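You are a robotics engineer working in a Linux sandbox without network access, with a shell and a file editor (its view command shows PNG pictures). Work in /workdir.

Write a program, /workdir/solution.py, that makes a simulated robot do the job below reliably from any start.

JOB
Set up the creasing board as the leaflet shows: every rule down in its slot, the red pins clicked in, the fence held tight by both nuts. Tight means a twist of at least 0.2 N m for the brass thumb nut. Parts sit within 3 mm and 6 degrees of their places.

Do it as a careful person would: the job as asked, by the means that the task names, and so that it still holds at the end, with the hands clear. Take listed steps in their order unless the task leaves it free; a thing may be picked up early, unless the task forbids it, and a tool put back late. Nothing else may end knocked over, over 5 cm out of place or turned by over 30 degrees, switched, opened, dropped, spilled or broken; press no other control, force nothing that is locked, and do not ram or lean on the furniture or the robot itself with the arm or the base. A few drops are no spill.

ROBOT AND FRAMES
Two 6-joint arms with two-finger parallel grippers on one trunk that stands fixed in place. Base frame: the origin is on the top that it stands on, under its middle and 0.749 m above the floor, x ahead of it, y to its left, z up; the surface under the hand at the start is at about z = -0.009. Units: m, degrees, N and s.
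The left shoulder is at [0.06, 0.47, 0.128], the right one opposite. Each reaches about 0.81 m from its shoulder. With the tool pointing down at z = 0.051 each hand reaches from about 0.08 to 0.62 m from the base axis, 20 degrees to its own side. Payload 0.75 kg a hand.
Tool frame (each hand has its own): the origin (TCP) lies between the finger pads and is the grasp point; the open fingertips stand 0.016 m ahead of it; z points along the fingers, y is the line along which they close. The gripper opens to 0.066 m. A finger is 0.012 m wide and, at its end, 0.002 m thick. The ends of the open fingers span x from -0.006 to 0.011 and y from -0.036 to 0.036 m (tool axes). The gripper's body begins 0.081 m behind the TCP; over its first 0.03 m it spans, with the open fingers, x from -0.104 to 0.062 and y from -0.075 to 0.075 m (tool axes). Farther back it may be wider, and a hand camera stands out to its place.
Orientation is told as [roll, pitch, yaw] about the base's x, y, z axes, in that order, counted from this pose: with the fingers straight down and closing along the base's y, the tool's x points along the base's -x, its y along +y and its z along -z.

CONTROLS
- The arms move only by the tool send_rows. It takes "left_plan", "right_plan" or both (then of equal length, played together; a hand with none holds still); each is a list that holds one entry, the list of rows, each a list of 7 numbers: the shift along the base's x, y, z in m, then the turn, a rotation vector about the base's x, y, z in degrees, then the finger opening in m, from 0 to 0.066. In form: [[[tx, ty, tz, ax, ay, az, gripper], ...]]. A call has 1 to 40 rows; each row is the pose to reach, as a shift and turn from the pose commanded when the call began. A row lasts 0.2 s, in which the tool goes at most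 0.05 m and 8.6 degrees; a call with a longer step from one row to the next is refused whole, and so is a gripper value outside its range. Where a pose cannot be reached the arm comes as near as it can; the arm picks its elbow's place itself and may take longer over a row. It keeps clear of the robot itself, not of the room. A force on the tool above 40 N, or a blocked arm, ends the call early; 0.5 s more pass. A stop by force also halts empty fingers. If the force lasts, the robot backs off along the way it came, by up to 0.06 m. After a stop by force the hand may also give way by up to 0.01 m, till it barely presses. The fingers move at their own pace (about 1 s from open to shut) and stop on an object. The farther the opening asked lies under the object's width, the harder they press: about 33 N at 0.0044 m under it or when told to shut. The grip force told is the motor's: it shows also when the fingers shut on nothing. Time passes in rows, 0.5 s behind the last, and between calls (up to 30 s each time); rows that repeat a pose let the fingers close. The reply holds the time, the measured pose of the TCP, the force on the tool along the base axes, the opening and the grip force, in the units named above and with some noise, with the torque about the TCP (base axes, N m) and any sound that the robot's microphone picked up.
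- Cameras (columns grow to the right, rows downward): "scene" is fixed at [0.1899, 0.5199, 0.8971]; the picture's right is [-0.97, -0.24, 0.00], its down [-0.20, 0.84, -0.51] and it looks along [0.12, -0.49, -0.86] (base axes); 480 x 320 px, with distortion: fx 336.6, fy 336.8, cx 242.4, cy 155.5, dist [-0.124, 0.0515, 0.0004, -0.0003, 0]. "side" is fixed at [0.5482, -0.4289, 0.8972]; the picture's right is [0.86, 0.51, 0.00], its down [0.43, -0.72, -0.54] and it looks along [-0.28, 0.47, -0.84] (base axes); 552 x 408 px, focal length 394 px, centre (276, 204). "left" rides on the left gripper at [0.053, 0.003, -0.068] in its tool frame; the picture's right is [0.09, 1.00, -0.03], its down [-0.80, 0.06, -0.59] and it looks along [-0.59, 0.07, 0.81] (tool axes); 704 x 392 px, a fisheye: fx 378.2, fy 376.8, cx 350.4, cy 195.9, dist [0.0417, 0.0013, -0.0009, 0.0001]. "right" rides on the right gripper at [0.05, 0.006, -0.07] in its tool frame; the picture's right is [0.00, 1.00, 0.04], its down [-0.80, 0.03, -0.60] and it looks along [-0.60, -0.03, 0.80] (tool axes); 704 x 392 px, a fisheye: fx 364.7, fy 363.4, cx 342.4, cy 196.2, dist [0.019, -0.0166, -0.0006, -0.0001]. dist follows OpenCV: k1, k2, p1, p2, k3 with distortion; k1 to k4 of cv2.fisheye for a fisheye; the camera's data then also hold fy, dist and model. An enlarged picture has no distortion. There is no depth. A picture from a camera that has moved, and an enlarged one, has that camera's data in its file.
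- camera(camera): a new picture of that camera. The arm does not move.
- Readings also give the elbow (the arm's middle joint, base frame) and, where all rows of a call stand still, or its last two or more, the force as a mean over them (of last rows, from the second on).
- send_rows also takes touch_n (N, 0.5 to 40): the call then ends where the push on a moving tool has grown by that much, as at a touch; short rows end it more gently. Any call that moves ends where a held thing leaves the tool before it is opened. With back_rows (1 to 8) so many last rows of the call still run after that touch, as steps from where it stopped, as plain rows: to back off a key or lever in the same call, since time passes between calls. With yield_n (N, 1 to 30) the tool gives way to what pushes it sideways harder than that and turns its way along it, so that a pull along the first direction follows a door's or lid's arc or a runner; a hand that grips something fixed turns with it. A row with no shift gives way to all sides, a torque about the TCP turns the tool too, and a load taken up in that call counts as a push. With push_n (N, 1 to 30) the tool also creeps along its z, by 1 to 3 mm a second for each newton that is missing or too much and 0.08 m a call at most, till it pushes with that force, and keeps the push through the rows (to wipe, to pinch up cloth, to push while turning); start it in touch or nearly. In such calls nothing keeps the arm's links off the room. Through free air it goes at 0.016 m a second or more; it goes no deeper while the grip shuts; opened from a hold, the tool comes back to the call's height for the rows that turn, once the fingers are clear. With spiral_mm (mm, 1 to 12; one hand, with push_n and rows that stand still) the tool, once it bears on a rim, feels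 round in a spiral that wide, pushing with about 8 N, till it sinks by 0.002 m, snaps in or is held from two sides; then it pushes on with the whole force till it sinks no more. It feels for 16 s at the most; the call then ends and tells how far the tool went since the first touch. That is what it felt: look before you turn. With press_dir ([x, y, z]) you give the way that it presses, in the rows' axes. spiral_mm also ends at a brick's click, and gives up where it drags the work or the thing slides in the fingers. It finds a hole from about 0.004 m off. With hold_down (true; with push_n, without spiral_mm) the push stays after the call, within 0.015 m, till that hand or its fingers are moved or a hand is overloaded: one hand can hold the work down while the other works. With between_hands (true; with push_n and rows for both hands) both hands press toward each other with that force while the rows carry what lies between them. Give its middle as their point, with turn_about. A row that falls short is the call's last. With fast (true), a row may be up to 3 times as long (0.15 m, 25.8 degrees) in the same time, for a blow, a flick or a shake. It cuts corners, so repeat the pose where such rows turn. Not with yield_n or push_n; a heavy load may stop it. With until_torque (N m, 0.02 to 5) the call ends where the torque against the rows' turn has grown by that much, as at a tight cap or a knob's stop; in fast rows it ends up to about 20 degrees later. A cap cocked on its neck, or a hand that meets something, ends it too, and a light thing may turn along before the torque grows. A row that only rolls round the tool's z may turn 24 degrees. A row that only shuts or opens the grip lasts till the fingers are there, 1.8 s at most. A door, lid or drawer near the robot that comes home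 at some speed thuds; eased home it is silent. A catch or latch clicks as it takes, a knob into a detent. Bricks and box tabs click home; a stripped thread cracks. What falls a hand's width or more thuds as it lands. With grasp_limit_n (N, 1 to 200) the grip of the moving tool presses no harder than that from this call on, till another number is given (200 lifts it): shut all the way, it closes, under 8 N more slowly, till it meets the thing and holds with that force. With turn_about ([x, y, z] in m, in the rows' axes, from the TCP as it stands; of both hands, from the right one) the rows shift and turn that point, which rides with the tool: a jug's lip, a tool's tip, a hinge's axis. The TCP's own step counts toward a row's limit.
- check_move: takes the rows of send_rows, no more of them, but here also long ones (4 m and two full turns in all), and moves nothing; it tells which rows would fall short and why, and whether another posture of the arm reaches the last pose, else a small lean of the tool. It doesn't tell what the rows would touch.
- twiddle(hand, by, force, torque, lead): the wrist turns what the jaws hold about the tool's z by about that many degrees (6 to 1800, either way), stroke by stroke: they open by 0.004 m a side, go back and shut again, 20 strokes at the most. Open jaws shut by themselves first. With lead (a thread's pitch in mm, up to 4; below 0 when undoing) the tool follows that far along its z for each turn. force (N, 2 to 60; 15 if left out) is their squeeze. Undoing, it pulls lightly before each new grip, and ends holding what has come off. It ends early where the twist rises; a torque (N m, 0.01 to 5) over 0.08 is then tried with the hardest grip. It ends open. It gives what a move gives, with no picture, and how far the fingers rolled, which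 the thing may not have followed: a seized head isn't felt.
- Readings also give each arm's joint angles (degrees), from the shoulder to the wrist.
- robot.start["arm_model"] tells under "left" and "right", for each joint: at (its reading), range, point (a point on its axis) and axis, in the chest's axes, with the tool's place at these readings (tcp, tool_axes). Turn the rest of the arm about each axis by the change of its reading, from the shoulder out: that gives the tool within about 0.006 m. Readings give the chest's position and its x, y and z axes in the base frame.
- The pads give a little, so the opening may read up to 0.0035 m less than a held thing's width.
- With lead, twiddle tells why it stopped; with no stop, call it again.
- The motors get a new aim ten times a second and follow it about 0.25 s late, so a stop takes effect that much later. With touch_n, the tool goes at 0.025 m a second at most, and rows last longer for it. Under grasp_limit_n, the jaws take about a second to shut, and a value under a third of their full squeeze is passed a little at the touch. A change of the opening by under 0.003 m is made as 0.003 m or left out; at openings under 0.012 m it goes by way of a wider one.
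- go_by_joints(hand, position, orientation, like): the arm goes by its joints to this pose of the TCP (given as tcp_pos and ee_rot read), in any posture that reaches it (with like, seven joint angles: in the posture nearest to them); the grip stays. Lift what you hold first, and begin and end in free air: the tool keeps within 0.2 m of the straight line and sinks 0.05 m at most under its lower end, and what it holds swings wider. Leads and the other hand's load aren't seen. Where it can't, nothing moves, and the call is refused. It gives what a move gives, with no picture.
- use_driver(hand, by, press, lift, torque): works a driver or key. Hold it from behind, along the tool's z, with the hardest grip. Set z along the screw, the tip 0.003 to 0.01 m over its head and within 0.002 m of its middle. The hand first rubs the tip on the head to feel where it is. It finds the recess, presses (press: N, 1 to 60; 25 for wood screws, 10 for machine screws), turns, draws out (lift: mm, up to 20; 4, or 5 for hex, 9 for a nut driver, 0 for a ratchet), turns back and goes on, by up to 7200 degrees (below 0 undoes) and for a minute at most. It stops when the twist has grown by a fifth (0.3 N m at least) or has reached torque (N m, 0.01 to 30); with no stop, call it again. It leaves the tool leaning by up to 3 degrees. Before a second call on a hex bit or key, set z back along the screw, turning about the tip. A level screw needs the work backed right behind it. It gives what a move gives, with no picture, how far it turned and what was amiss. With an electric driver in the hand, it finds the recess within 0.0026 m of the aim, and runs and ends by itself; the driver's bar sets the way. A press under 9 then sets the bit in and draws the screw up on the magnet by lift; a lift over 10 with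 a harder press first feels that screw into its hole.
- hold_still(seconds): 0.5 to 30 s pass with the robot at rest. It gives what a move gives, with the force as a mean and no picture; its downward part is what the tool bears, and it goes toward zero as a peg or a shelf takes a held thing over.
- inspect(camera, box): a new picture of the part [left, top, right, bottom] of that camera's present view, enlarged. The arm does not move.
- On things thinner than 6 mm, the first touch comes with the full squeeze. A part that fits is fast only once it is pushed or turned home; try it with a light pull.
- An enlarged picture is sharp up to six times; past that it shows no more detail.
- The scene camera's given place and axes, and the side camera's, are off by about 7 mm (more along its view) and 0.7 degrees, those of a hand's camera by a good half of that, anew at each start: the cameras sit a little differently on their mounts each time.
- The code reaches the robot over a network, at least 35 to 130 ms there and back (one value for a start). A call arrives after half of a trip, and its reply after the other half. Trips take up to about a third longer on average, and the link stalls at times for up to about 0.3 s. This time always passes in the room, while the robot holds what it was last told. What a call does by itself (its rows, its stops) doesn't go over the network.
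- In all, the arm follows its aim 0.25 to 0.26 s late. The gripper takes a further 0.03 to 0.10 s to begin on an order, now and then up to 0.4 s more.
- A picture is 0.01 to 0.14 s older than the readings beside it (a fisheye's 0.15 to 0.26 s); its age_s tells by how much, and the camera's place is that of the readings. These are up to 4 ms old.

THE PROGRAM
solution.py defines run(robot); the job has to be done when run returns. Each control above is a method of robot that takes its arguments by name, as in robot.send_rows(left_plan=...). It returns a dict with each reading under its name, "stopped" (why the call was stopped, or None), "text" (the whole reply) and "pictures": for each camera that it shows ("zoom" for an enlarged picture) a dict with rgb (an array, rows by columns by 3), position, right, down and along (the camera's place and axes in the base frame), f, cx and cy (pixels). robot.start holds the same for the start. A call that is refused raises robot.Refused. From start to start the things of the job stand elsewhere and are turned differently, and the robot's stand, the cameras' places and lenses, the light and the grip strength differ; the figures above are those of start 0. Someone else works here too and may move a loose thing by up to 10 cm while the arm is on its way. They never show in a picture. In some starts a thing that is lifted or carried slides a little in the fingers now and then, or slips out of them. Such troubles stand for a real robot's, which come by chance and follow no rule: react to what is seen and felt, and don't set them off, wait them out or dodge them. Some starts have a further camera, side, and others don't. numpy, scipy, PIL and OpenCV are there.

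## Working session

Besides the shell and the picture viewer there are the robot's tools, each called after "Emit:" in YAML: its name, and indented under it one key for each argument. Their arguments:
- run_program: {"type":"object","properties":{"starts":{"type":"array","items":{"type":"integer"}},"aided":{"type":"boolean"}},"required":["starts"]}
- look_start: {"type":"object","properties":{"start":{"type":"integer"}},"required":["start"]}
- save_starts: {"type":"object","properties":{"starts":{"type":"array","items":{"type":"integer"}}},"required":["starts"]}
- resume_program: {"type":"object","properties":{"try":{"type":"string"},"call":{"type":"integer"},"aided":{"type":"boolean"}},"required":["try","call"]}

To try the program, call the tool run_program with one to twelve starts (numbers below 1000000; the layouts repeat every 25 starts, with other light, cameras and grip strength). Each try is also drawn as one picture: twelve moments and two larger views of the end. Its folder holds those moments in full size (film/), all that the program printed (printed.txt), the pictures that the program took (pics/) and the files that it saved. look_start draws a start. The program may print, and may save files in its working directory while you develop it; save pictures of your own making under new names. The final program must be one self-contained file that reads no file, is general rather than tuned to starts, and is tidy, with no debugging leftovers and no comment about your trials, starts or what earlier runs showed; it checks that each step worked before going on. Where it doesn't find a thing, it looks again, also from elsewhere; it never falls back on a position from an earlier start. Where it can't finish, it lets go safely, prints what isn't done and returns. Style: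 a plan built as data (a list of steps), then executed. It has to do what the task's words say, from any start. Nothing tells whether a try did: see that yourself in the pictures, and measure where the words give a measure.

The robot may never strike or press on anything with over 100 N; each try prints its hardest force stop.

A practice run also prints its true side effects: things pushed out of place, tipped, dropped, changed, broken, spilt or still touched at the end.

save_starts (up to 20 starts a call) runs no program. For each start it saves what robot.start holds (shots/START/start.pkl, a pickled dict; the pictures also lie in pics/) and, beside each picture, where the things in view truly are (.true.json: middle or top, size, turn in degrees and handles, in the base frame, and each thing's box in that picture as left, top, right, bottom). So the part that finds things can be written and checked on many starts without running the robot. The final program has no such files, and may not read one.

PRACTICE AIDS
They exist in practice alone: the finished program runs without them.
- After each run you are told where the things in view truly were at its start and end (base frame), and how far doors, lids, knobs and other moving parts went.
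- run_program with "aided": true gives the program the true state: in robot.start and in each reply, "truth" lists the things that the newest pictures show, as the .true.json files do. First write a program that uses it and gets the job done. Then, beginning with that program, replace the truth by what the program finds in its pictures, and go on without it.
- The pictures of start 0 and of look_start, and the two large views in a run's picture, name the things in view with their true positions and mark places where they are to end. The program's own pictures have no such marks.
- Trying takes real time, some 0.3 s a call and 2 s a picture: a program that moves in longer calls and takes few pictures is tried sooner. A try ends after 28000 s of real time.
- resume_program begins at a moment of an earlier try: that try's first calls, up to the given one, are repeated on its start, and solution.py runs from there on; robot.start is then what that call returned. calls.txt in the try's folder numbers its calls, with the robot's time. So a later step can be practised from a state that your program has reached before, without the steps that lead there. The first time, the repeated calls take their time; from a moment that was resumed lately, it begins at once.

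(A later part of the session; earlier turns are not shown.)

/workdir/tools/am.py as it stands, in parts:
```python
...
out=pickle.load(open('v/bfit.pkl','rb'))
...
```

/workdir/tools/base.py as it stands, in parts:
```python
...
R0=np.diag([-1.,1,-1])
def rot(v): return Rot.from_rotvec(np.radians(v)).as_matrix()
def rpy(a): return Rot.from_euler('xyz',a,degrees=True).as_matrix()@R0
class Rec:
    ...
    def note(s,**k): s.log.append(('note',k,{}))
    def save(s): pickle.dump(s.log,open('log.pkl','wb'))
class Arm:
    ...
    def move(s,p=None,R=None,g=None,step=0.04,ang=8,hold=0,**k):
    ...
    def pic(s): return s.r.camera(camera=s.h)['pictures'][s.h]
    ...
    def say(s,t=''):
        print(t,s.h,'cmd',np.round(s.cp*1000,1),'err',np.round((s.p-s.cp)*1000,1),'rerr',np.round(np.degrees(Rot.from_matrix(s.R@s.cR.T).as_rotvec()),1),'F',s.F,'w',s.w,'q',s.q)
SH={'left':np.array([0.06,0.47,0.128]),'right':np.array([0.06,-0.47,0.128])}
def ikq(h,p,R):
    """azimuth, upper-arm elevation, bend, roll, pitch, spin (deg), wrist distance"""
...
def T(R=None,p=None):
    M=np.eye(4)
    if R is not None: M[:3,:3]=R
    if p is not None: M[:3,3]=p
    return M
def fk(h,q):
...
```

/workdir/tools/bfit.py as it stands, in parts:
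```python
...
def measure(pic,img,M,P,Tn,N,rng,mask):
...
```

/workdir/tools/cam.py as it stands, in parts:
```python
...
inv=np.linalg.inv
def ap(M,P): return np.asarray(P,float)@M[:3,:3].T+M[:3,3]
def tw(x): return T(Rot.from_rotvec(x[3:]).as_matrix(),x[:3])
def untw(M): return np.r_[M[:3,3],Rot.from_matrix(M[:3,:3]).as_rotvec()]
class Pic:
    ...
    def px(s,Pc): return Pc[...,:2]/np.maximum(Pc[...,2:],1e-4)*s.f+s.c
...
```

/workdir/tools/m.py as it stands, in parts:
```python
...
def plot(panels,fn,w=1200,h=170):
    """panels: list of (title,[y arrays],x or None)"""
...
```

View /workdir/v/a.png

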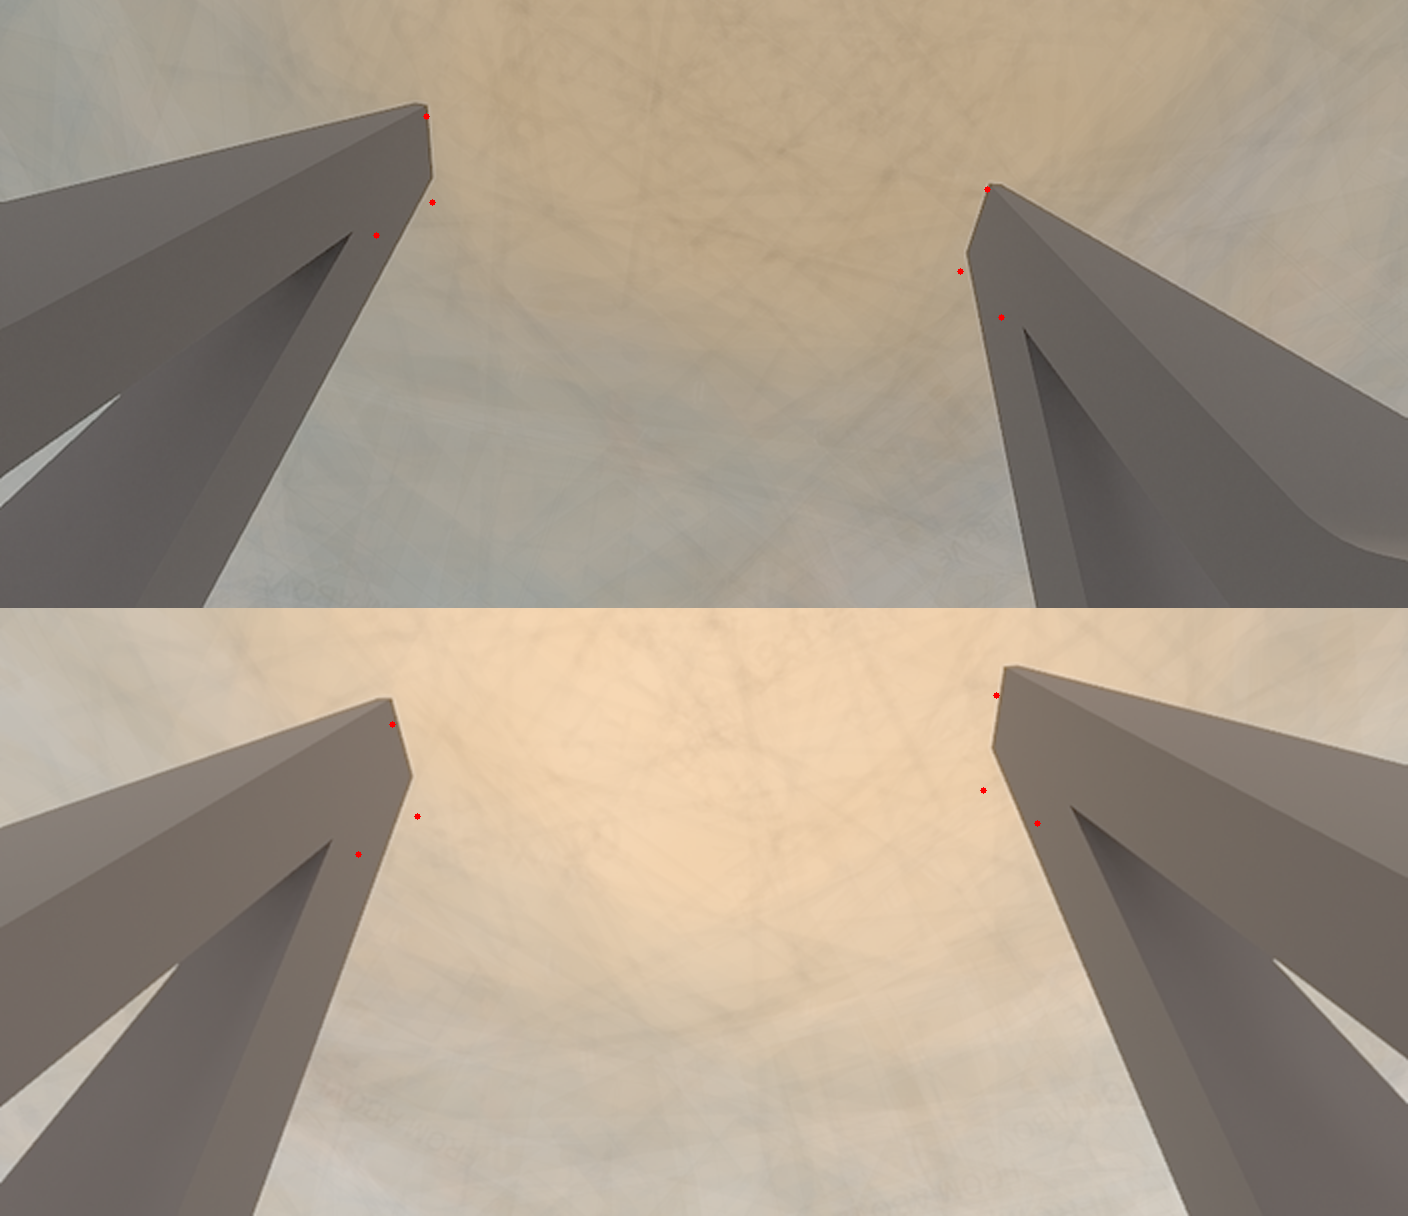

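```bash
cd /workdir; cat > /tmp/ff.py <<'E'
import sys; sys.path.insert(0,'tools')
from am import *
S=np.array([1e-3]*3+[np.pi/180]*3)
H=[]
for s in out:
  L=pickle.load(open(f'runs/007_start{s}/log.pkl','rb'))
  for h in('left','right'):
    D=[d for d in out[s] if d['h']==h]
    X=inv(T(rpy(L[0][2][h+'_ee_rot']),L[0][2][h+'_tcp_pos']))@Pic(L[0][2]['pictures'][h]).T
    for mode in('cam','tcp'):
        for d in D:
            Tr=d['pic'].T@inv(X) if mode=='cam' else T(rpy(d['rd'][h+'_ee_rot']),d['rd'][h+'_tcp_pos']); d['q']=np.delete(ikq(h,Tr[:3,3],Tr[:3,:3])[0],2)
        def f(x): return np.r_[np.array([untw(inv(T(None,SH[h])@tw(x[:6]*S)@T(None,-SH[h])@fk(h,d['q']+x[6:12])[0])@d['B']@inv(d['M'])@inv(X@tw(x[12:]*S)))/S/[.15,.15,.15,.05,.05,.05] for d in D]).ravel(),x/[5,5,5,.3,.3,.3,1,.5,.5,3,3,3,3,3,3,.3,.3,.3]]
        r=least_squares(f,np.zeros(18),max_nfev=5); print(s,h,mode,r.fun[:-18].reshape(-1,6).std(0),r.x)
    P=[r['pictures']['zoom'] for n,k,r in L if n=='inspect' and k['camera']==h]; pic=Pic(P[0]); pic.c[1]+=.35
    H.append((pic,cv2.GaussianBlur(np.mean([p['rgb'] for p in P],0).mean(2),(0,0),.7),X@tw(r.x[12:]*S),D[0]['rd'][h+'_grip_width']*500))
def fm(p,w):
    x1,x2,y0,z0,z1,xc,yc,t,xa,ya=p; P=[];Tn=[];N=[]
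    for s in(1,-1):
        for a,b,n,num in(([x1,y0,z0],[x2,y0,z1],[0,0,1],12),([x1,y0,z0],[xc,yc,-15],[-1,0,0],25),([x2,y0+t,z1],[xa,ya,-15],[1,1,1],25)):
            a=(np.array(a)+[0,w,0])*[1,s,1];b=(np.array(b)+[0,w,0])*[1,s,1]
            for u in np.linspace(.12,.88,num): P.append(a+(b-a)*u);Tn.append((b-a)/np.linalg.norm(b-a));N.append(np.array(n)*[1,s,1])
    return np.array(P)/1000,np.array(Tn),np.array(N)
p=np.array([-4,6,0,16,16,-8,0,1.5,12,10.]); x=np.r_[p,np.zeros(36)]
for rng in(25,15,8,4,3):
    Ms=[measure(pic,img,inv(X@tw(x[10+6*i:16+6*i]*S)),*fm(x[:10],w),rng,np.zeros(img.shape)) for i,(pic,img,X,w) in enumerate(H)]
    def f(x): return np.concatenate([(((pic.px(ap(inv(X@tw(x[10+6*i:16+6*i]*S)),fm(x[:10],w)[0]))-m)*n).sum(1))[ok] for i,((pic,img,X,w),(m,n,ok)) in enumerate(zip(H,Ms))]+[(x[10:].reshape(6,6)/[.4,.4,.4,.1,.3,.3]).ravel()*.5])
    r=least_squares(f,x,loss='soft_l1',f_scale=rng/8); x=r.x; print(x[:10],np.median(abs(r.fun)),len(r.fun))
print(x[10:].reshape(6,6))
E
python3 /tmp/ff.py
cat > /tmp/e.py <<'E'
W=np.array([.12,.55,.12,.06,.12,.08])
class J:
    def __init__(s,robot,h,P):
        s.r=robot;s.h=h; s.read(robot.go_by_joints(hand=h,position=P,orientation=[0,0,0])); s.C=T(R0,P); s.qc=s.ik(s.C); s.c=s.qc-s.q; s.s=np.zeros(6)
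    def ik(s,M): return np.delete(ikq(s.h,M[:3,3],M[:3,:3])[0],2)
    def read(s,r): s.M=T(rpy(r[s.h+'_ee_rot']),r[s.h+'_tcp_pos']); s.q=s.ik(s.M)
    def send(s,qs):
        rows=[]
        for q in qs:
            M=fk(s.h,q)[0]; rows.append([*(M-s.C)[:3,3],*np.degrees(Rot.from_matrix(M[:3,:3]@s.C[:3,:3].T).as_rotvec()),0.02])
        s.read(s.r.send_rows(**{s.h+'_plan':[np.array(rows).tolist()]})); s.C=M; s.qc=q
    def step(s,dq,n=1):
        sg=np.sign(dq); q0=s.q; qc=s.q+dq+s.c+sg*W
        n=max(n,int(abs(qc-s.qc).max()/2.5)+1)
        s.send([s.qc+(qc-s.qc)*(i+1)/n for i in range(n)])
        lag=s.qc-s.q; s.c=np.where(sg!=0,lag-sg*W,np.clip(s.c,lag-W,lag+W))
        s.r.note(dq=dq,q0=q0,q=s.q,qc=qc,h=s.h)
    def err(s,M): return np.r_[(M-s.M)[:3,3]*1000,np.degrees(Rot.from_matrix(M[:3,:3]@s.M[:3,:3].T).as_rotvec())]
    def plan(s,M,tol,noise):
        e=s.err(M)/tol; A,F=fk(s.h,s.q); Jm=np.array([np.r_[np.cross(a,A[:3,3]-o)*17.45,a] for o,a in F]).T/tol[:,None]
        best=None
        for m in range(1,64):
            k=[j for j in range(6) if m>>j&1]; x=np.linalg.lstsq(Jm[:,k],e,rcond=None)[0]
            c=((Jm[:,k]@x-e)**2).sum()+((Jm[:,k]*noise)**2).sum()
            if best is None or c<best[0]: d=np.zeros(6); d[k]=x; best=(c,d)
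        return best[1]
def run(robot):
    robot=Rec(robot); np.set_printoptions(precision=2,suppress=True,linewidth=200)
    R=Arm(robot,'right'); R.move([0.3,-0.35,0.25],R0)
    A=J(robot,'left',[0.3,0.2,0.2]); rng=np.random.default_rng(0); tol=np.array([.4,.4,.7,1,1,.25]); f=open('out.txt','w')
    for d in (0.57,0.58,0.585,0.59,0.595,0.6): print(d,robot.check_move(left_plan=[[[0.06+d*.6-.3,.47-d*.8-.2,-0.15,0,0,0,.02]]])['text'][:300],file=f)
    res={}
    for t in range(45):
        noise=[0,0.06,0.12][t%3]
        a=rng.uniform(.9,1.2); d=rng.uniform(.45,.565); M=T(rot([0,0,rng.uniform(-90,0)])@R0,[.06+d*np.cos(a),.47-d*np.sin(a),0.085])
        U=M.copy(); U[2,3]+=0.015; A.step(A.ik(U)-A.q); A.step(A.ik(M)-A.q,2)
        for i in range(12):
            print(t,i,A.err(M),file=f)
            if (abs(A.err(M))<tol).all(): break
            A.step(A.plan(M,tol,noise))
        M[2,3]-=0.004; A.step(A.plan(M,tol,noise),2); print('down',A.err(M),file=f)
        res.setdefault(noise,[]).append(np.r_[i,A.err(M)])
    for k,v in res.items(): v=np.array(v); print(k,v[:,0],np.sqrt((v[:,1:]**2).mean(0)))
    robot.save()
E
cat tools/base.py /tmp/e.py > solution.py
```

```text
3 left cam [0.86 1.15 0.94 0.94 0.9  0.46] [ 8.85  2.12  0.51 -0.26  0.41 -0.02  0.05 -0.14 -0.37  0.75  2.38  0.84  4.04 -5.04  2.41 -0.21  0.64 -0.65]
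3 left tcp [1.28 0.99 0.9  0.99 0.79 0.6 ] [ 8.81  2.07  0.11 -0.29  0.37 -0.02  0.04 -0.15 -0.37  0.71  2.34  0.77  3.9  -5.25  2.68 -0.07  0.68 -0.69]
3 right cam [1.24 1.07 0.91 0.75 0.87 0.56] [-2.84  2.92  2.46  0.21  0.17  0.01  0.13  0.2   0.09 -1.73 -0.14 -0.75 -2.5  -3.93  0.52  0.3   0.38  0.3 ]
3 right tcp [1.23 1.06 0.87 0.9  0.9  0.74] [-2.45  2.79  2.23  0.26  0.12  0.02  0.19  0.27  0.06 -1.8  -0.12 -0.68 -2.39 -3.82  0.33  0.39  0.45  0.36]
20 left cam [0.88 1.06 0.97 0.71 0.78 0.39] [-4.82 -2.61  2.26  0.12  0.11  0.   -0.01 -0.12  0.12 -1.18 -0.75  1.29  0.48 -1.25 -0.83 -0.19 -0.38 -0.23]
20 left tcp [1.04 1.13 0.76 0.92 0.9  0.53] [-4.94 -2.75  1.94  0.05  0.04  0.   -0.03 -0.09  0.14 -1.21 -0.8   1.27  0.75 -1.35 -0.55 -0.11 -0.37 -0.23]
20 right cam [1.42 1.67 1.59 1.16 1.34 0.5 ] [ 6.66 -5.92  3.24  0.36 -0.37 -0.19 -0.61  0.66  0.27  3.94  0.71  1.36  2.62  1.71  3.   -0.07  0.1  -0.29]
20 right tcp [1.63 1.64 1.52 1.19 1.42 0.78] [ 6.78 -5.94  3.27  0.36 -0.44 -0.19 -0.59  0.67  0.28  3.89  0.72  1.4   2.46  1.71  3.09 -0.    0.13 -0.25]
1 left cam [1.2  1.19 0.91 0.92 1.02 0.37] [-3.17  3.19  2.15 -0.21 -0.16  0.07 -0.78  0.2  -0.03  3.07 -1.13  1.84 -4.77  2.18 -1.44 -0.03 -0.32 -0.23]
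1 left tcp [1.3  1.   1.   1.2  1.15 0.74] [-3.13  3.11  2.24 -0.18 -0.15  0.07 -0.78  0.16 -0.    3.06 -1.13  1.83 -4.82  2.11 -1.53 -0.05 -0.38 -0.24]
1 right cam [1.08 1.12 1.23 0.64 0.68 0.5 ] [ 6.7   2.87  2.09 -0.33  0.46  0.06  0.64 -0.3  -0.29 -2.77  2.77 -3.69 -0.02 -0.02  0.24 -0.37 -0.17 -0.13]
1 right tcp [0.99 0.93 0.96 0.72 0.94 0.73] [ 6.68  3.01  1.83 -0.32  0.47  0.06  0.63 -0.33 -0.26 -2.75  2.77 -3.61 -0.01  0.15  0.09 -0.39 -0.16 -0.18]
[ 1.95 10.82 -2.31  9.48 10.65 -7.63  0.52  2.65 16.09 10.93] 0.10332876302230476 760
[ -0.58   9.08  -0.63  14.83  14.65 -11.18   2.27   2.07  15.06  14.25] 0.05996532655851361 779
[ -0.98   8.82  -0.39  15.36  15.25 -11.6    2.47   1.96  14.91  14.73] 0.0585959937889427 776
[ -0.93   8.85  -0.41  15.31  15.17 -11.49   2.42   1.97  14.92  14.67] 0.05229287865382877 775
[ -0.9    8.88  -0.44  15.25  15.12 -11.4    2.37   1.95  14.95  14.59] 0.04997415677305129 776
[[ 0.15  0.18 -0.09  0.02 -0.16  1.1 ]
 [ 0.88 -0.15 -0.06  0.02 -0.49  0.13]
 [-0.74  0.1  -0.13 -0.01  0.42 -0.33]
 [ 0.19 -0.25  0.14 -0.02 -0.23  0.33]
 [ 0.02  0.1  -0.02  0.01  0.16 -0.17]
 [ 0.31 -0.04  0.14 -0.01 -0.25  0.18]]
```

Emit:
run_program:
  starts: [14]

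```text
start 14: the program ran to its end; ended at 545 s after 464 calls; force stops 0; side effects: none; picture: runs/010_start14/film.png
truly, at the start (base frame, m): 
truly, at the end (base frame, m): 
0 [ 6. 11.  6. 11. 11.  6.  2. 10. 11. 11.  1.  2. 11. 11.  9.] [0.6  1.13 1.79 0.26 0.17 0.17]
0.06 [ 8.  9.  1.  5. 11.  0.  8.  8. 10.  2. 11.  8.  7. 11.  4.] [0.68 1.05 2.45 0.38 0.29 0.08]
0.12 [ 2.  7.  2. 11.  2. 11.  8. 11.  3.  1.  4.  7.  1.  9.  7.] [0.46 0.82 2.22 0.41 0.34 0.21]
```

```bash
cd /workdir
head -75 runs/010_start14/out.txt | cut -c1-260; python3 -c "
import pickle,numpy as np
np.set_printoptions(precision=2,suppress=True,linewidth=200,sign=' ',floatmode='fixed')
L=pickle.load(open('runs/010_start14/log.pkl','rb'))
N=[(k,L[i-1][2]) for i,(n,k,r) in enumerate(L) if n=='note']
for k,r in N[26:56]: print(k['dq'][:5],(k['q']-k['q0'])[:5],(k['qc']-k['q'])[:5],r['left_ft_force'])
"
```

```text
0.57 every row is in reach
0.58 every row is in reach
0.585 every row is in reach
0.59 every row is in reach
0.595 left hand would fall short: row 1 (row 1: the arm is stretched; short by 0.005 m and 0.0 degrees; no clear posture reaches the last pose from here; it does with the tool turned by [-11.0, -11.0, 0.0] degrees about the base axes)
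0.6 left hand would fall short: row 1 (row 1: the arm is stretched; short by 0.011 m and 0.0 degrees; no clear posture reaches the last pose from here; it does with the tool turned by [-11.0, -11.0, 0.0] degrees about the base axes)
0 0 [-0.4   2.67 -2.5   0.39  0.23 -0.11]
0 1 [-1.2  -0.33  0.9   0.1   0.01 -0.11]
0 2 [-0.9  -0.63  1.    0.    0.   -0.11]
0 3 [ 0.5  -0.53  1.1  -0.19 -0.11 -0.01]
0 4 [ 0.1  -0.73  1.1  -0.2  -0.01  0.19]
0 5 [ 0.6   0.17  0.3   0.01 -0.1   0.09]
0 6 [ 0.2  -0.03  0.2  -0.1  -0.01 -0.21]
down [-0.7   1.27 -2.8   0.39  0.23 -0.21]
1 0 [-0.65 -0.03  0.4   0.11  0.09  0.15]
1 1 [-0.35 -0.93  3.6  -0.11 -0.09 -0.45]
1 2 [ 0.85 -0.23 -1.4  -0.05 -0.4   0.05]
1 3 [ 0.45  0.97 -1.4   0.27 -0.24  0.25]
1 4 [ 0.25 -0.03  2.   -0.01 -0.1  -0.05]
1 5 [ 0.35 -0.63  2.1  -0.11 -0.09 -0.05]
1 6 [-0.05 -0.23  2.3   0.    0.   -0.05]
1 7 [ 0.15 -0.63  1.3  -0.11 -0.09 -0.05]
1 8 [-0.15  0.37  0.    0.    0.   -0.05]
down [-0.55  0.47 -0.1   0.21  0.07 -0.05]
2 0 [ 0.1  -0.87  0.5   0.2   0.23  0.13]
2 1 [-0.7  -1.07  0.5   0.2   0.23  0.13]
2 2 [-0.2  -0.27  0.5   0.49  0.11 -0.17]
down [ 0.   -0.57 -3.7   0.42  0.03 -0.17]
3 0 [-0.61 -1.23  4.4  -0.1  -0.2   0.15]
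3 1 [-0.31 -1.73  2.8  -0.1  -0.2   0.25]
3 2 [ 0.29  0.57 -3.2   0.1   0.3  -0.25]
3 3 [-0.21  0.37 -3.3   0.2   0.2  -0.25]
3 4 [-0.71  1.27 -2.1   0.4   0.2   0.25]
3 5 [ 0.99  0.07  1.   -0.1  -0.2   0.25]
3 6 [ 0.19  0.57  0.7   0.1   0.   -0.15]
3 7 [ 0.09  0.07  1.7   0.   -0.1  -0.25]
3 8 [ 0.39 -1.03  1.7  -0.3  -0.2   0.05]
3 9 [-0.21 -0.53  0.1  -0.2  -0.1   0.05]
3 10 [-0.21 -0.53  0.1  -0.2  -0.1   0.05]
3 11 [-0.41  0.27  0.1  -0.1  -0.    0.05]
down [-0.11  0.07 -0.1   0.2   0.1  -0.05]
4 0 [ 0.2   0.9  -2.2   0.44  0.24 -0.33]
4 1 [ 0.8  -0.6   1.3   0.04  0.09  0.07]
4 2 [ 0.7  -0.7   1.4   0.04  0.09  0.07]
4 3 [-0.6  -0.3   1.4   0.17  0.36  0.17]
4 4 [-0.5   0.4  -0.8   0.52  0.42 -0.03]
4 5 [-0.5   0.2  -0.8   0.52  0.42 -0.33]
4 6 [ 0.6  -0.1  -0.7   0.4   0.15  0.07]
4 7 [ 0.6  -0.2   0.8   0.17  0.14  0.07]
4 8 [-0.8   0.    0.8   0.34  0.51 -0.33]
4 9 [ 0.    0.3  -0.2   0.39  0.37  0.07]
down [-0.5   1.   -3.5   0.52  0.42  0.07]
5 0 [-1.01  1.26 -1.8   0.    0.    0.23]
5 1 [ 0.49 -1.14  4.4  -0.61 -0.39 -0.07]
5 2 [-0.71  0.26 -3.   -0.27 -0.16 -0.07]
5 3 [-0.81  0.56 -0.2  -0.14 -0.01 -0.07]
5 4 [-0.01 -0.74  2.   -0.55 -0.32 -0.07]
5 5 [ 0.19 -0.74 -0.9  -0.55 -0.32 -0.07]
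5 6 [-0.31  1.16 -1.1  -0.06 -0.22 -0.07]
5 7 [ 0.09  0.36  0.2  -0.26 -0.3  -0.07]
down [ 0.59 -0.24  0.5  -0.33 -0.38 -0.07]
6 0 [ 0.52 -1.13 -4.6   0.2   0.11  0.05]
6 1 [ 0.42 -0.63  0.8  -0.1  -0.1   0.05]
6 2 [ 0.62 -0.53  0.8  -0.1  -0.1   0.05]
6 3 [ 0.12  0.37  1.1  -0.1  -0.    0.05]
6 4 [ 0.52  0.27  1.5  -0.1  -0.1   0.05]
6 5 [ 0.02 -0.43  1.1  -0.1  -0.1  -0.15]
6 6 [-0.18 -0.33  0.2   0.   -0.1   0.05]
down [-0.98  1.07 -1.9   0.39  0.32  0.05]
7 0 [-0.36  0.46 -1.6   0.24  0.2  -0.15]
7 1 [-0.16  0.26  0.2   0.24  0.2  -0.15]
down [ 0.84 -1.44  2.4  -0.62 -0.44 -0.15]
8 0 [ 0.58 -0.97  0.1  -0.1  -0.1   0.15]
8 1 [ 0.28 -0.57  0.2   0.    0.   -0.25]
8 2 [ 0.18 -0.27  0.3   0.1   0.1   0.15]
[-0.17 -0.31  3.72 -0.11 -3.67] [-0.33 -0.28  4.51  0.04 -4.32] [-0.16 -2.04 -0.33 -0.16 -0.21] [6.9, -17.5, 0.8]
[ 0.16 -0.04 -0.78 -0.15  0.65] [ 0.01 -0.20  0.06 -0.00  0.14] [ 0.23 -1.88 -1.41 -0.31  0.53] [1.6, -2.8, -4.7]
[ 0.15  0.17 -0.84 -0.15  0.51] [ 0.29  0.02 -1.18 -0.39  0.79] [ 0.09 -0.63 -1.07 -0.06  0.25] [-4.4, 10.9, -2.5]
[-0.14  0.15  0.33  0.24 -0.28] [-0.10 -0.06  0.08  0.13 -0.08] [-0.18 -0.42 -0.58  0.17 -0.19] [-2.4, 5.0, 1.6]
[-0.04  0.21  0.25  0.11 -0.20] [-0.04  0.13 -0.01  0.08 -0.31] [-0.18 -0.34 -0.33  0.20 -0.08] [1.6, -2.5, 3.4]
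[ 0.01  0.08  0.25  0.03  0.11] [ 0.05  0.18  0.26  0.18  0.17] [ 0.02 -0.44 -0.33  0.06  0.10] [-2.1, 6.0, 0.2]
[-0.05 -0.10 -0.01 -0.15 -0.06] [-0.02 -0.05  0.03 -0.11 -0.24] [-0.25 -1.60 -0.61 -0.10  0.04] [4.5, -11.8, 0.1]
[-0.03 -0.05 -0.04 -0.04  0.18] [-0.05  0.03  0.13  0.06 -0.03] [-0.23 -1.68 -0.77 -0.20  0.50] [6.4, -16.0, 1.5]
[ 0.02 -0.09 -0.17 -0.09  0.22] [-0.01 -0.01  0.01 -0.02  0.31] [ 0.04 -1.76 -0.95 -0.27  0.40] [0.7, -1.2, -3.3]
[ 0.03 -0.08 -0.18 -0.07 -0.09] [-0.02  0.03 -0.35 -0.06  0.20] [ 0.09 -1.87 -0.78 -0.28 -0.13] [1.8, -2.3, -3.7]
[ 0.05 -0.11  0.17 -0.02 -0.29] [ 0.00  0.00  0.00  0.00  0.00] [ 0.14 -1.98 -0.37 -0.30 -0.42] [2.4, -4.1, -2.0]
[ 0.05 -0.11  0.17 -0.02 -0.29] [ 0.03  0.10 -0.19 -0.05 -0.05] [ 0.15 -2.18 -0.01 -0.26 -0.66] [5.0, -9.8, -0.9]
[ 0.01 -0.21  0.36  0.04 -0.24] [ 0.04 -0.09  0.17 -0.07 -0.43] [ 0.12 -2.30  0.18 -0.03 -0.47] [7.4, -16.6, 1.1]
[-0.03 -0.02  0.78  0.11 -0.50] [-0.03 -0.20  1.09  0.09 -0.85] [-0.11 -2.12 -0.13 -0.02 -0.12] [7.1, -18.4, -0.6]
[ -1.33 -20.23  30.84   0.02 -10.38] [ -1.38 -20.51  30.48  -0.05  -9.82] [-0.07 -1.84  0.22  0.05 -0.68] [5.3, -12.0, -0.3]
[ 0.04  1.17  1.96  0.07 -3.05] [ 0.13  0.85  2.02  0.02 -3.29] [ 0.08 -0.42  0.16  0.11 -0.44] [0.2, -1.0, 3.7]
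[ 0.00  0.28  0.00 -0.16  0.16] [ 0.00  0.19  0.39 -0.02 -0.17] [-0.04 -0.34 -0.36 -0.16  0.13] [-2.0, 3.8, 1.0]
[ 0.00 -0.16  0.00 -0.15 -0.21] [-0.02 -0.00  0.03  0.00 -0.02] [-0.02 -1.60 -0.26 -0.31 -0.30] [2.5, -8.4, -0.6]
[ 0.00 -0.17  0.00 -0.11 -0.22] [-0.04  0.02 -0.03 -0.21 -0.21] [ 0.00 -1.79 -0.21 -0.20 -0.30] [3.3, -7.6, -1.5]
[ 0.00 -0.17  0.00  0.20  0.00] [ 0.01 -0.25 -0.04  0.09 -0.06] [-0.05 -1.71 -0.19  0.03 -0.13] [5.2, -11.2, -1.2]
[ 0.00  0.10  0.00  0.09  0.15] [-0.01 -0.03  0.05 -0.00 -0.02] [-0.03 -0.47 -0.29  0.12  0.10] [0.9, 0.2, 0.3]
[ 0.00  0.10  0.00  0.12  0.09] [ 0.02  0.02 -0.01  0.22  0.21] [-0.06 -0.39 -0.23  0.02 -0.02] [-1.4, 2.4, 0.9]
[ 0.00  0.09  0.00 -0.15 -0.11] [ 0.03  0.21 -0.03 -0.09  0.03] [-0.07 -0.51 -0.20 -0.17 -0.39] [-3.8, 7.0, 0.0]
[ 0.00 -0.10  0.00 -0.14 -0.09] [-0.03 -0.05  0.08 -0.29 -0.33] [-0.01 -1.65 -0.32 -0.02 -0.16] [4.0, -9.0, -1.6]
[ 0.00 -0.10  0.00  0.22  0.12] [ 0.04 -0.07 -0.09  0.15  0.17] [-0.08 -1.68 -0.14  0.17  0.03] [3.6, -9.2, -2.0]
[ 0.00  0.53  0.00  0.00  0.00] [-0.03  0.11 -0.03  0.01 -0.22] [-0.01 -0.17 -0.21  0.10  0.13] [0.6, -1.4, 3.3]
[-11.79  20.99 -39.11   0.19  18.77] [-11.82  21.09 -38.34   0.31  18.38] [-0.13 -0.27 -1.13  0.05  0.52] [-9.4, 12.1, -2.1]
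[ 0.03  0.09  1.75 -0.12 -2.32] [ 0.02  0.54  0.57 -0.12 -1.60] [ 0.12 -0.72  0.29 -0.07 -0.44] [1.7, -3.2, 3.3]
[ 0.00  0.00  0.39  0.00  0.00] [-0.01  0.03  1.13 -0.03 -0.44] [ 0.00 -1.30 -0.45  0.03  0.11] [7.2, -9.5, 2.1]
[ 0.00  0.00 -0.84  0.00  0.58] [-0.02 -0.01 -1.39  0.00  0.99] [ 0.01 -1.25 -0.15 -0.01 -0.30] [-6.2, 9.8, -4.2]
```

```bash
cd /workdir; cat > /tmp/p.py <<'E'
import sys,glob; sys.path.insert(0,'tools')
from am import *
L=pickle.load(open('runs/010_start14/log.pkl','rb'))
N=[(k,L[i-1][2]) for i,(n,k,r) in enumerate(L) if n=='note']
E=np.array([k['qc']-k['q'] for k,r in N]); D=np.array([k['q']-k['q0'] for k,r in N]); Q=np.array([k['q'] for k,r in N])
FT=[];TA=[]
for k,r in N:
    R=rot([0,0,-k['q'][0]]); FT.append(np.r_[R.T@r['left_ft_force'],R.T@r['left_ft_torque']]); M,F=fk('left',k['q'])
    TA.append([a@(np.cross(M[:3,3]-o,r['left_ft_force'])+r['left_ft_torque']) for o,a in F])
FT=np.array(FT);TA=np.array(TA)
A=np.c_[E,np.ones(len(E)),(Q[:,1]-25)/10]
for nm,Y in(('FT',FT),('tau',TA)):
    x=np.linalg.lstsq(A,Y,rcond=None)[0]; print(nm); print(np.c_[x.T,(Y-A@x).std(0),Y.std(0)])
print(np.corrcoef(FT.T))
for j in range(6):
    k=(abs(D[:,j])>0.12)&(abs(D).max(1)<1.0); B=A.copy(); B[:,j]=np.sign(D[:,j])
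    x=np.linalg.lstsq(B[k],E[k,j],rcond=None)[0]; print(j,k.sum(),x,(E[k,j]-B[k]@x).std())
E
python3 /tmp/p.py
```

```text
FT
[[-5.71 -9.02 10.58 -0.49  9.83  0.51 -1.07 -1.58  6.01  9.05]
 [ 0.88  0.03 -0.02 -0.02 -0.07 -0.27  0.    0.03  0.48  0.49]
 [-1.18  2.1   4.22 -0.69  1.54 -0.21  3.44  0.12  1.69  2.35]
 [-0.02 -0.01  0.01  0.31 -0.    0.07 -0.02 -0.01  0.07  0.09]
 [-0.06  0.01  0.01 -0.05 -0.31 -0.01  0.02 -0.01  0.22  0.24]
 [-0.    0.    0.01 -0.06  0.   -0.04  0.    0.    0.02  0.03]]
tau
[[-0.45 -0.02  0.01  0.08  0.03  0.18 -0.01 -0.02  0.25  0.26]
 [ 0.82 -0.68 -2.59  0.31 -1.5   0.07 -1.69 -0.02  0.94  1.2 ]
 [ 1.68  1.58 -3.77  0.2  -3.16  0.01 -0.84  0.42  1.66  2.24]
 [-0.15  0.01 -0.   -0.31  0.01 -0.02  0.02  0.    0.11  0.12]
 [ 1.08  1.81 -2.1   0.04 -2.28 -0.11  0.23  0.31  1.02  1.69]
 [-0.    0.    0.01 -0.06  0.   -0.04  0.    0.    0.02  0.03]]
[[ 1.   -0.01  0.27  0.08  0.57 -0.01]
 [-0.01  1.    0.04 -0.16  0.03 -0.07]
 [ 0.27  0.04  1.   -0.03  0.68  0.07]
 [ 0.08 -0.16 -0.03  1.    0.04 -0.37]
 [ 0.57  0.03  0.68  0.04  1.    0.04]
 [-0.01 -0.07  0.07 -0.37  0.04  1.  ]]
0 43 [ 0.08 -0.03  0.13 -0.38  0.11  0.23  0.11 -0.02] 0.07868158682585866
1 69 [ 0.12  0.74 -0.35  0.32  0.28 -0.12 -1.11 -0.16] 0.2220018814884782
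2 146 [ 0.13  0.01  0.14  0.1  -1.05  0.23 -0.54  0.04] 0.18537575227596279
3 100 [ 0.13  0.01 -0.03  0.07 -0.02 -0.22  0.04  0.  ] 0.1050168471744039
4 197 [ 0.01  0.03 -0.61  0.03  0.02  0.1  -0.29  0.01] 0.18404883748844628
5 130 [ 0.57  0.02  0.11 -0.11  0.02  0.05  0.05  0.03] 0.15083148755567052
```

```bash
cd /workdir; sed -n '1,/^        return best/p' /tmp/e.py > tools/jj.py; cat > /tmp/e.py <<'E'
def run(robot):
    robot=Rec(robot)
    R=Arm(robot,'right'); R.move([0.3,-0.35,0.25],R0)
    A=J(robot,'left',[0.3,0.02,0.1])
    def go(d,n=1):
        A.send([A.qc+np.array(d)*(i+1)/n for i in range(n)]); robot.note(q=A.q,qc=A.qc)
    I=np.eye(6)
    for i in range(20): go(I[5]*0.001*(-1)**i)
    for i in range(20): go(I[5]*2*(-1)**i)
    for j in (0,4,3):
        for s in (1,-1,1,-1):
            for i in range(12): go(I[j]*s*0.07)
    for j in (1,2):
        for s in (1,-1,1,-1):
            for i in range(12): go(I[j]*s*0.3,1 if j==1 else 3)
    robot.save()
E
cat tools/base.py tools/jj.py /tmp/e.py > solution.py
```

```text
(no output)
```

Emit:
run_program:
  starts: [14]

```text
start 14: the program ran to its end; ended at 254 s after 282 calls; force stops 0; side effects: none; picture: runs/011_start14/film.png
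truly, at the start (base frame, m): 
truly, at the end (base frame, m): creasing board middle [0.303, 0.046, 0.015], turned -88.0 degrees; long creasing rule middle [0.313, 0.312, 0.012], turned 79.0 degrees; long creasing rule middle [0.279, 0.319, 0.012], turned 79.0 degrees; medium creasing rule middle [0.252, 0.355, 0.012], turned 79.0 degrees; medium creasing rule middle [0.207, 0.303, 0.012], turned 79.0 degrees; short creasing rule middle [0.234, 0.267, 0.012], turned 79.0 degrees; short creasing rule middle [0.224, 0.391, 0.012], turned -102.0 degrees; short creasing rule middle [0.187, 0.378, 0.012], turned 79.0 degrees; short creasing rule middle [0.172, 0.3, 0.012], turned 79.0 degrees; blue fence bar middle [0.107, -0.189, 0.002], turned 11.0 degrees; red side pin middle [0.335, -0.238, 0.0], turned -35.0 degrees; brass thumb nut middle [0.128, -0.316, 0.0], turned 53.0 degrees; red side pin middle [0.368, -0.324, 0.0], turned 128.0 degrees; brass thumb nut middle [0.151, -0.258, 0.0], turned -94.0 degrees; pink layer cake middle [0.293, -0.441, 0.016], turned 79.0 degrees; green coconut cake middle [0.23, -0.428, 0.018], turned 79.0 degrees
```

```bash
cd /workdir; cat > /tmp/p.py <<'E'
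import sys,glob; sys.path.insert(0,'tools')
from am import *
L=pickle.load(open(sorted(glob.glob('runs/*/log.pkl'))[-1],'rb'))
N=[(k,L[i-1][2]) for i,(n,k,r) in enumerate(L) if n=='note']
Q=np.array([k['q'] for k,r in N]);QC=np.array([k['qc'] for k,r in N]); F=np.array([rot([0,0,k['q'][0]])@r['left_ft_force'] for k,r in N])
plot([(f'q{j+1}',[QC[:,j],Q[:,j]]) for j in range(5)]+[('e6',[(Q-QC)[:,5]]),('F',list(F.T))],'v/a.png',1400,160)
E
python3 /tmp/p.py
```

```text
(no output)
```

View /workdir/v/a.png

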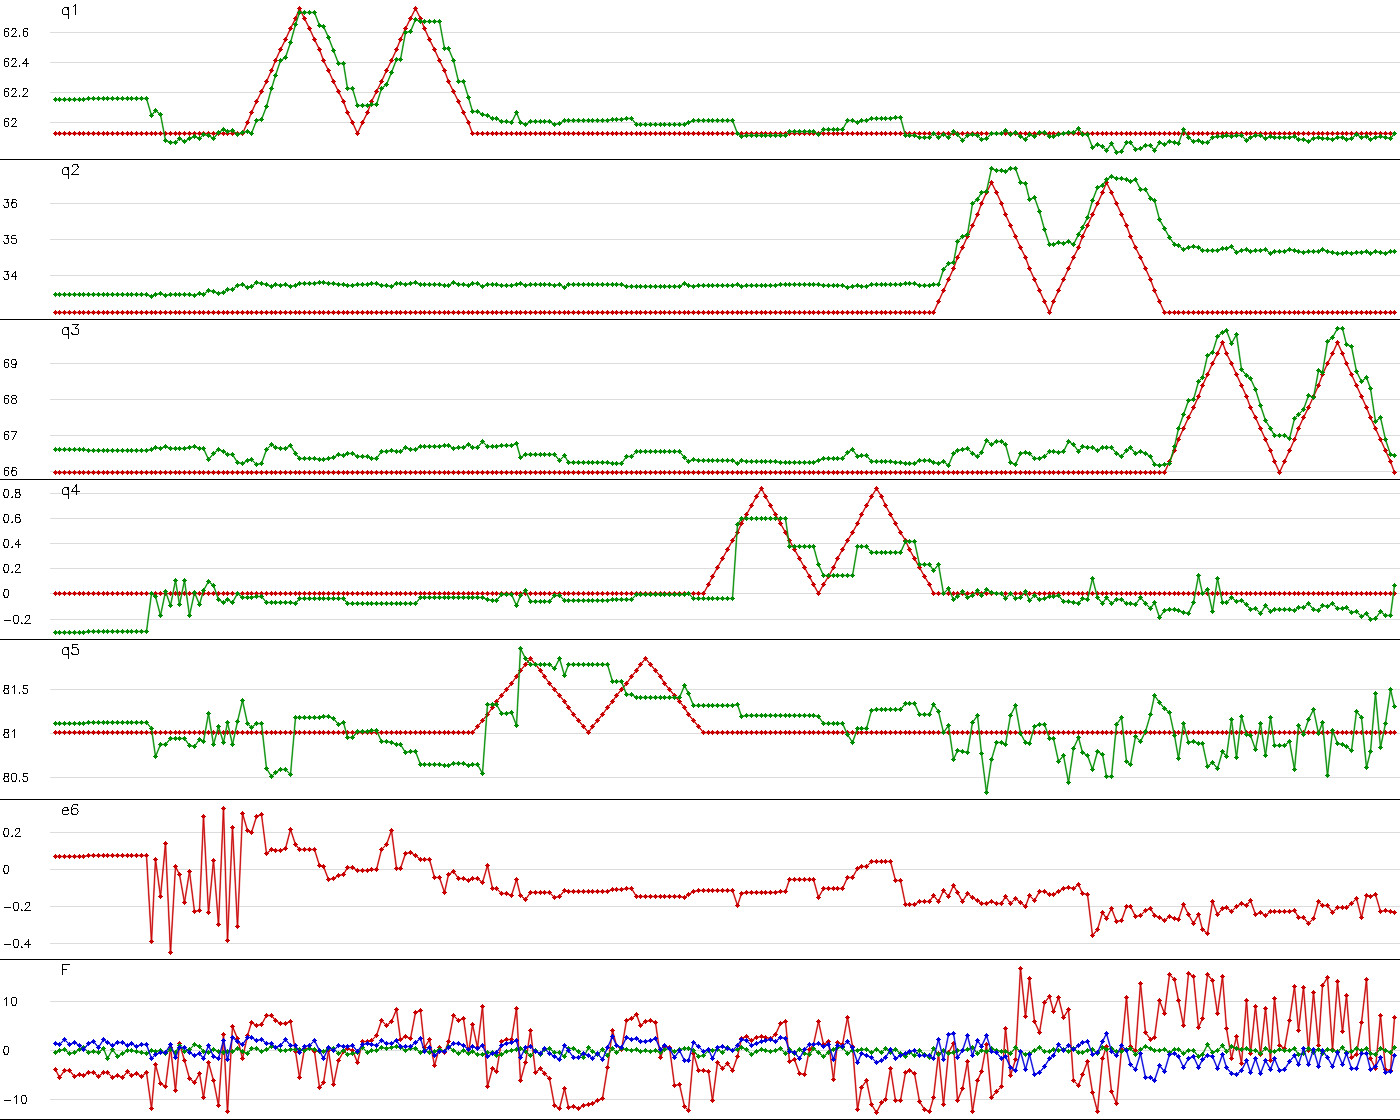

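```bash
cd /workdir
python3 -c "
import pickle
L=pickle.load(open('runs/005_start3/log.pkl','rb'))
for n,k,r in L:
    if n=='send_rows':
        t=[l for l in r['text'].split('\n') if not l.startswith(('left_','right_','clock','chest','left joints','right joints'))]
        if t: print(t,[a for a in r if not a.startswith(('left_','right_'))])
"
cat > /tmp/e.py <<'E'
def run(robot):
    robot=Rec(robot)
    L=Arm(robot,'left'); R=Arm(robot,'right')
    R.move([0.3,-0.35,0.25],R0)
    L.move([0.435,0.11,0.12],R0); L.move([0.435,0.11,0.028],step=0.02); L.say(); L.pic()
    for i in range(9):
        L.move(L.cp+[-0.025,0,0],step=0.005); print(np.round(L.p*1000),L.F,L.last['left_ee_rot'])
    for cam in ('scene','side'):
        c=L.p+[0,0,0.08]; p=robot.start['pictures'][cam]; d=c-p['position']; z=d@p['along']; u=p['cx']+p['f']*(d@p['right'])/z; v=p['cy']+p['f']*(d@p['down'])/z; h=0.2*p['f']/z
        robot.inspect(camera=cam,box=[u-h,v-h*.6,u+h,v+h*.6])
    L.move(L.p+[0.01,0,0.005],step=0.01); L.move(L.cp+[0,0,0.15])
    robot.save()
E
cat tools/base.py /tmp/e.py > solution.py
```

```text
['left hand out of reach, approached as far as the arm can: row 4 (row 4: joint 5 at its end (1 is at the shoulder); short by 0.015 m and 5.0 degrees)'] ['stopped', 'text', 'clock', 'left hand out of reach, approached as far as the arm can', "left joints allow a turn about the tool's z of", 'chest position', 'chest axes', 'truth', 'pictures']
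```

Emit:
run_program:
  starts: [16]

```text
start 16: the program ran to its end; ended at 26 s after 17 calls; force stops 0; side effects: none; picture: runs/012_start16/film.png
truly, at the start (base frame, m): creasing board middle [0.282, 0.114, 0.022], turned -92.0 degrees; long creasing rule middle [0.471, 0.453, 0.018], turned 109.0 degrees; long creasing rule middle [0.439, 0.442, 0.018], turned 109.0 degrees; medium creasing rule middle [0.397, 0.459, 0.018], turned 109.0 degrees; medium creasing rule middle [0.385, 0.391, 0.018], turned 109.0 degrees; short creasing rule middle [0.427, 0.374, 0.018], turned 109.0 degrees; short creasing rule middle [0.355, 0.476, 0.018], turned 109.0 degrees; short creasing rule middle [0.33, 0.446, 0.018], turned 109.0 degrees; short creasing rule middle [0.356, 0.37, 0.018], turned 109.0 degrees; blue fence bar middle [0.468, -0.192, 0.008], turned 92.0 degrees; red side pin middle [0.356, -0.21, 0.006], turned -155.0 degrees; brass thumb nut middle [0.209, -0.111, 0.006], turned 84.0 degrees; red side pin middle [0.371, -0.099, 0.006], turned 131.0 degrees; brass thumb nut middle [0.065, -0.104, 0.006], turned -75.0 degrees; pin holder middle [0.325, -0.146, 0.008], turned -67.0 degrees; slotted rule holder middle [0.407, 0.43, 0.007], turned -71.0 degrees
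truly, at the end (base frame, m): creasing board middle [0.164, 0.128, 0.022], turned -87.0 degrees; long creasing rule middle [0.471, 0.453, 0.018], turned 109.0 degrees; long creasing rule middle [0.439, 0.442, 0.018], turned 109.0 degrees; medium creasing rule middle [0.397, 0.459, 0.018], turned 109.0 degrees; medium creasing rule middle [0.385, 0.391, 0.018], turned 109.0 degrees; short creasing rule middle [0.427, 0.374, 0.018], turned 109.0 degrees; short creasing rule middle [0.355, 0.476, 0.018], turned 109.0 degrees; short creasing rule middle [0.33, 0.446, 0.018], turned 109.0 degrees; short creasing rule middle [0.356, 0.37, 0.018], turned 109.0 degrees; blue fence bar middle [0.468, -0.192, 0.008], turned 92.0 degrees; red side pin middle [0.356, -0.21, 0.006], turned -155.0 degrees; brass thumb nut middle [0.209, -0.111, 0.006], turned 84.0 degrees; red side pin middle [0.371, -0.099, 0.006], turned 131.0 degrees; brass thumb nut middle [0.065, -0.104, 0.006], turned -75.0 degrees; pink layer cake middle [0.288, -0.384, 0.022], turned 89.0 degrees; brown cocoa cake middle [0.351, -0.384, 0.024], turned 89.0 degrees
 left cmd [435. 110.  28.] err [-0.8  0.6  4.7] rerr [-0.  -0.4 -0.2] F [ 2.2 -1.2  3.9] w 0.066 q [43.9 38.4  0.  69.8 -0.3 71.6 43.7]
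[418. 116.  16.] [ 19.1 -16.6  -6.5] [0.6, -0.1, 2.7]
[407. 128.  19.] [ 23.4 -13.6  -5.8] [0.5, -0.8, 4.9]
[391. 134.  21.] [ 25.1 -11.4  -4.9] [0.5, -1.3, 5.7]
[371. 135.  23.] [25.9 -9.1 -1.9] [0.5, -1.7, 5.8]
[348. 134.  26.] [22.5 -6.6 -2.2] [0.4, -2.1, 5.4]
[326. 133.  27.] [21.8 -5.7 -1.4] [0.3, -2.3, 5.3]
[303. 130.  28.] [22.3 -4.9 -1. ] [0.2, -2.5, 5.1]
STOP stopped in row 5 (left hand): the arm was blocked (hand on something outside); the commanded pose is now the measured one
[296. 139.  30.] [-5.9  7.9  0. ] [0.3, -3.3, 7.2]
[295. 141.  29.] [ 19.  -13.5  -3.3] [-0.3, -4.5, 8.0]
```

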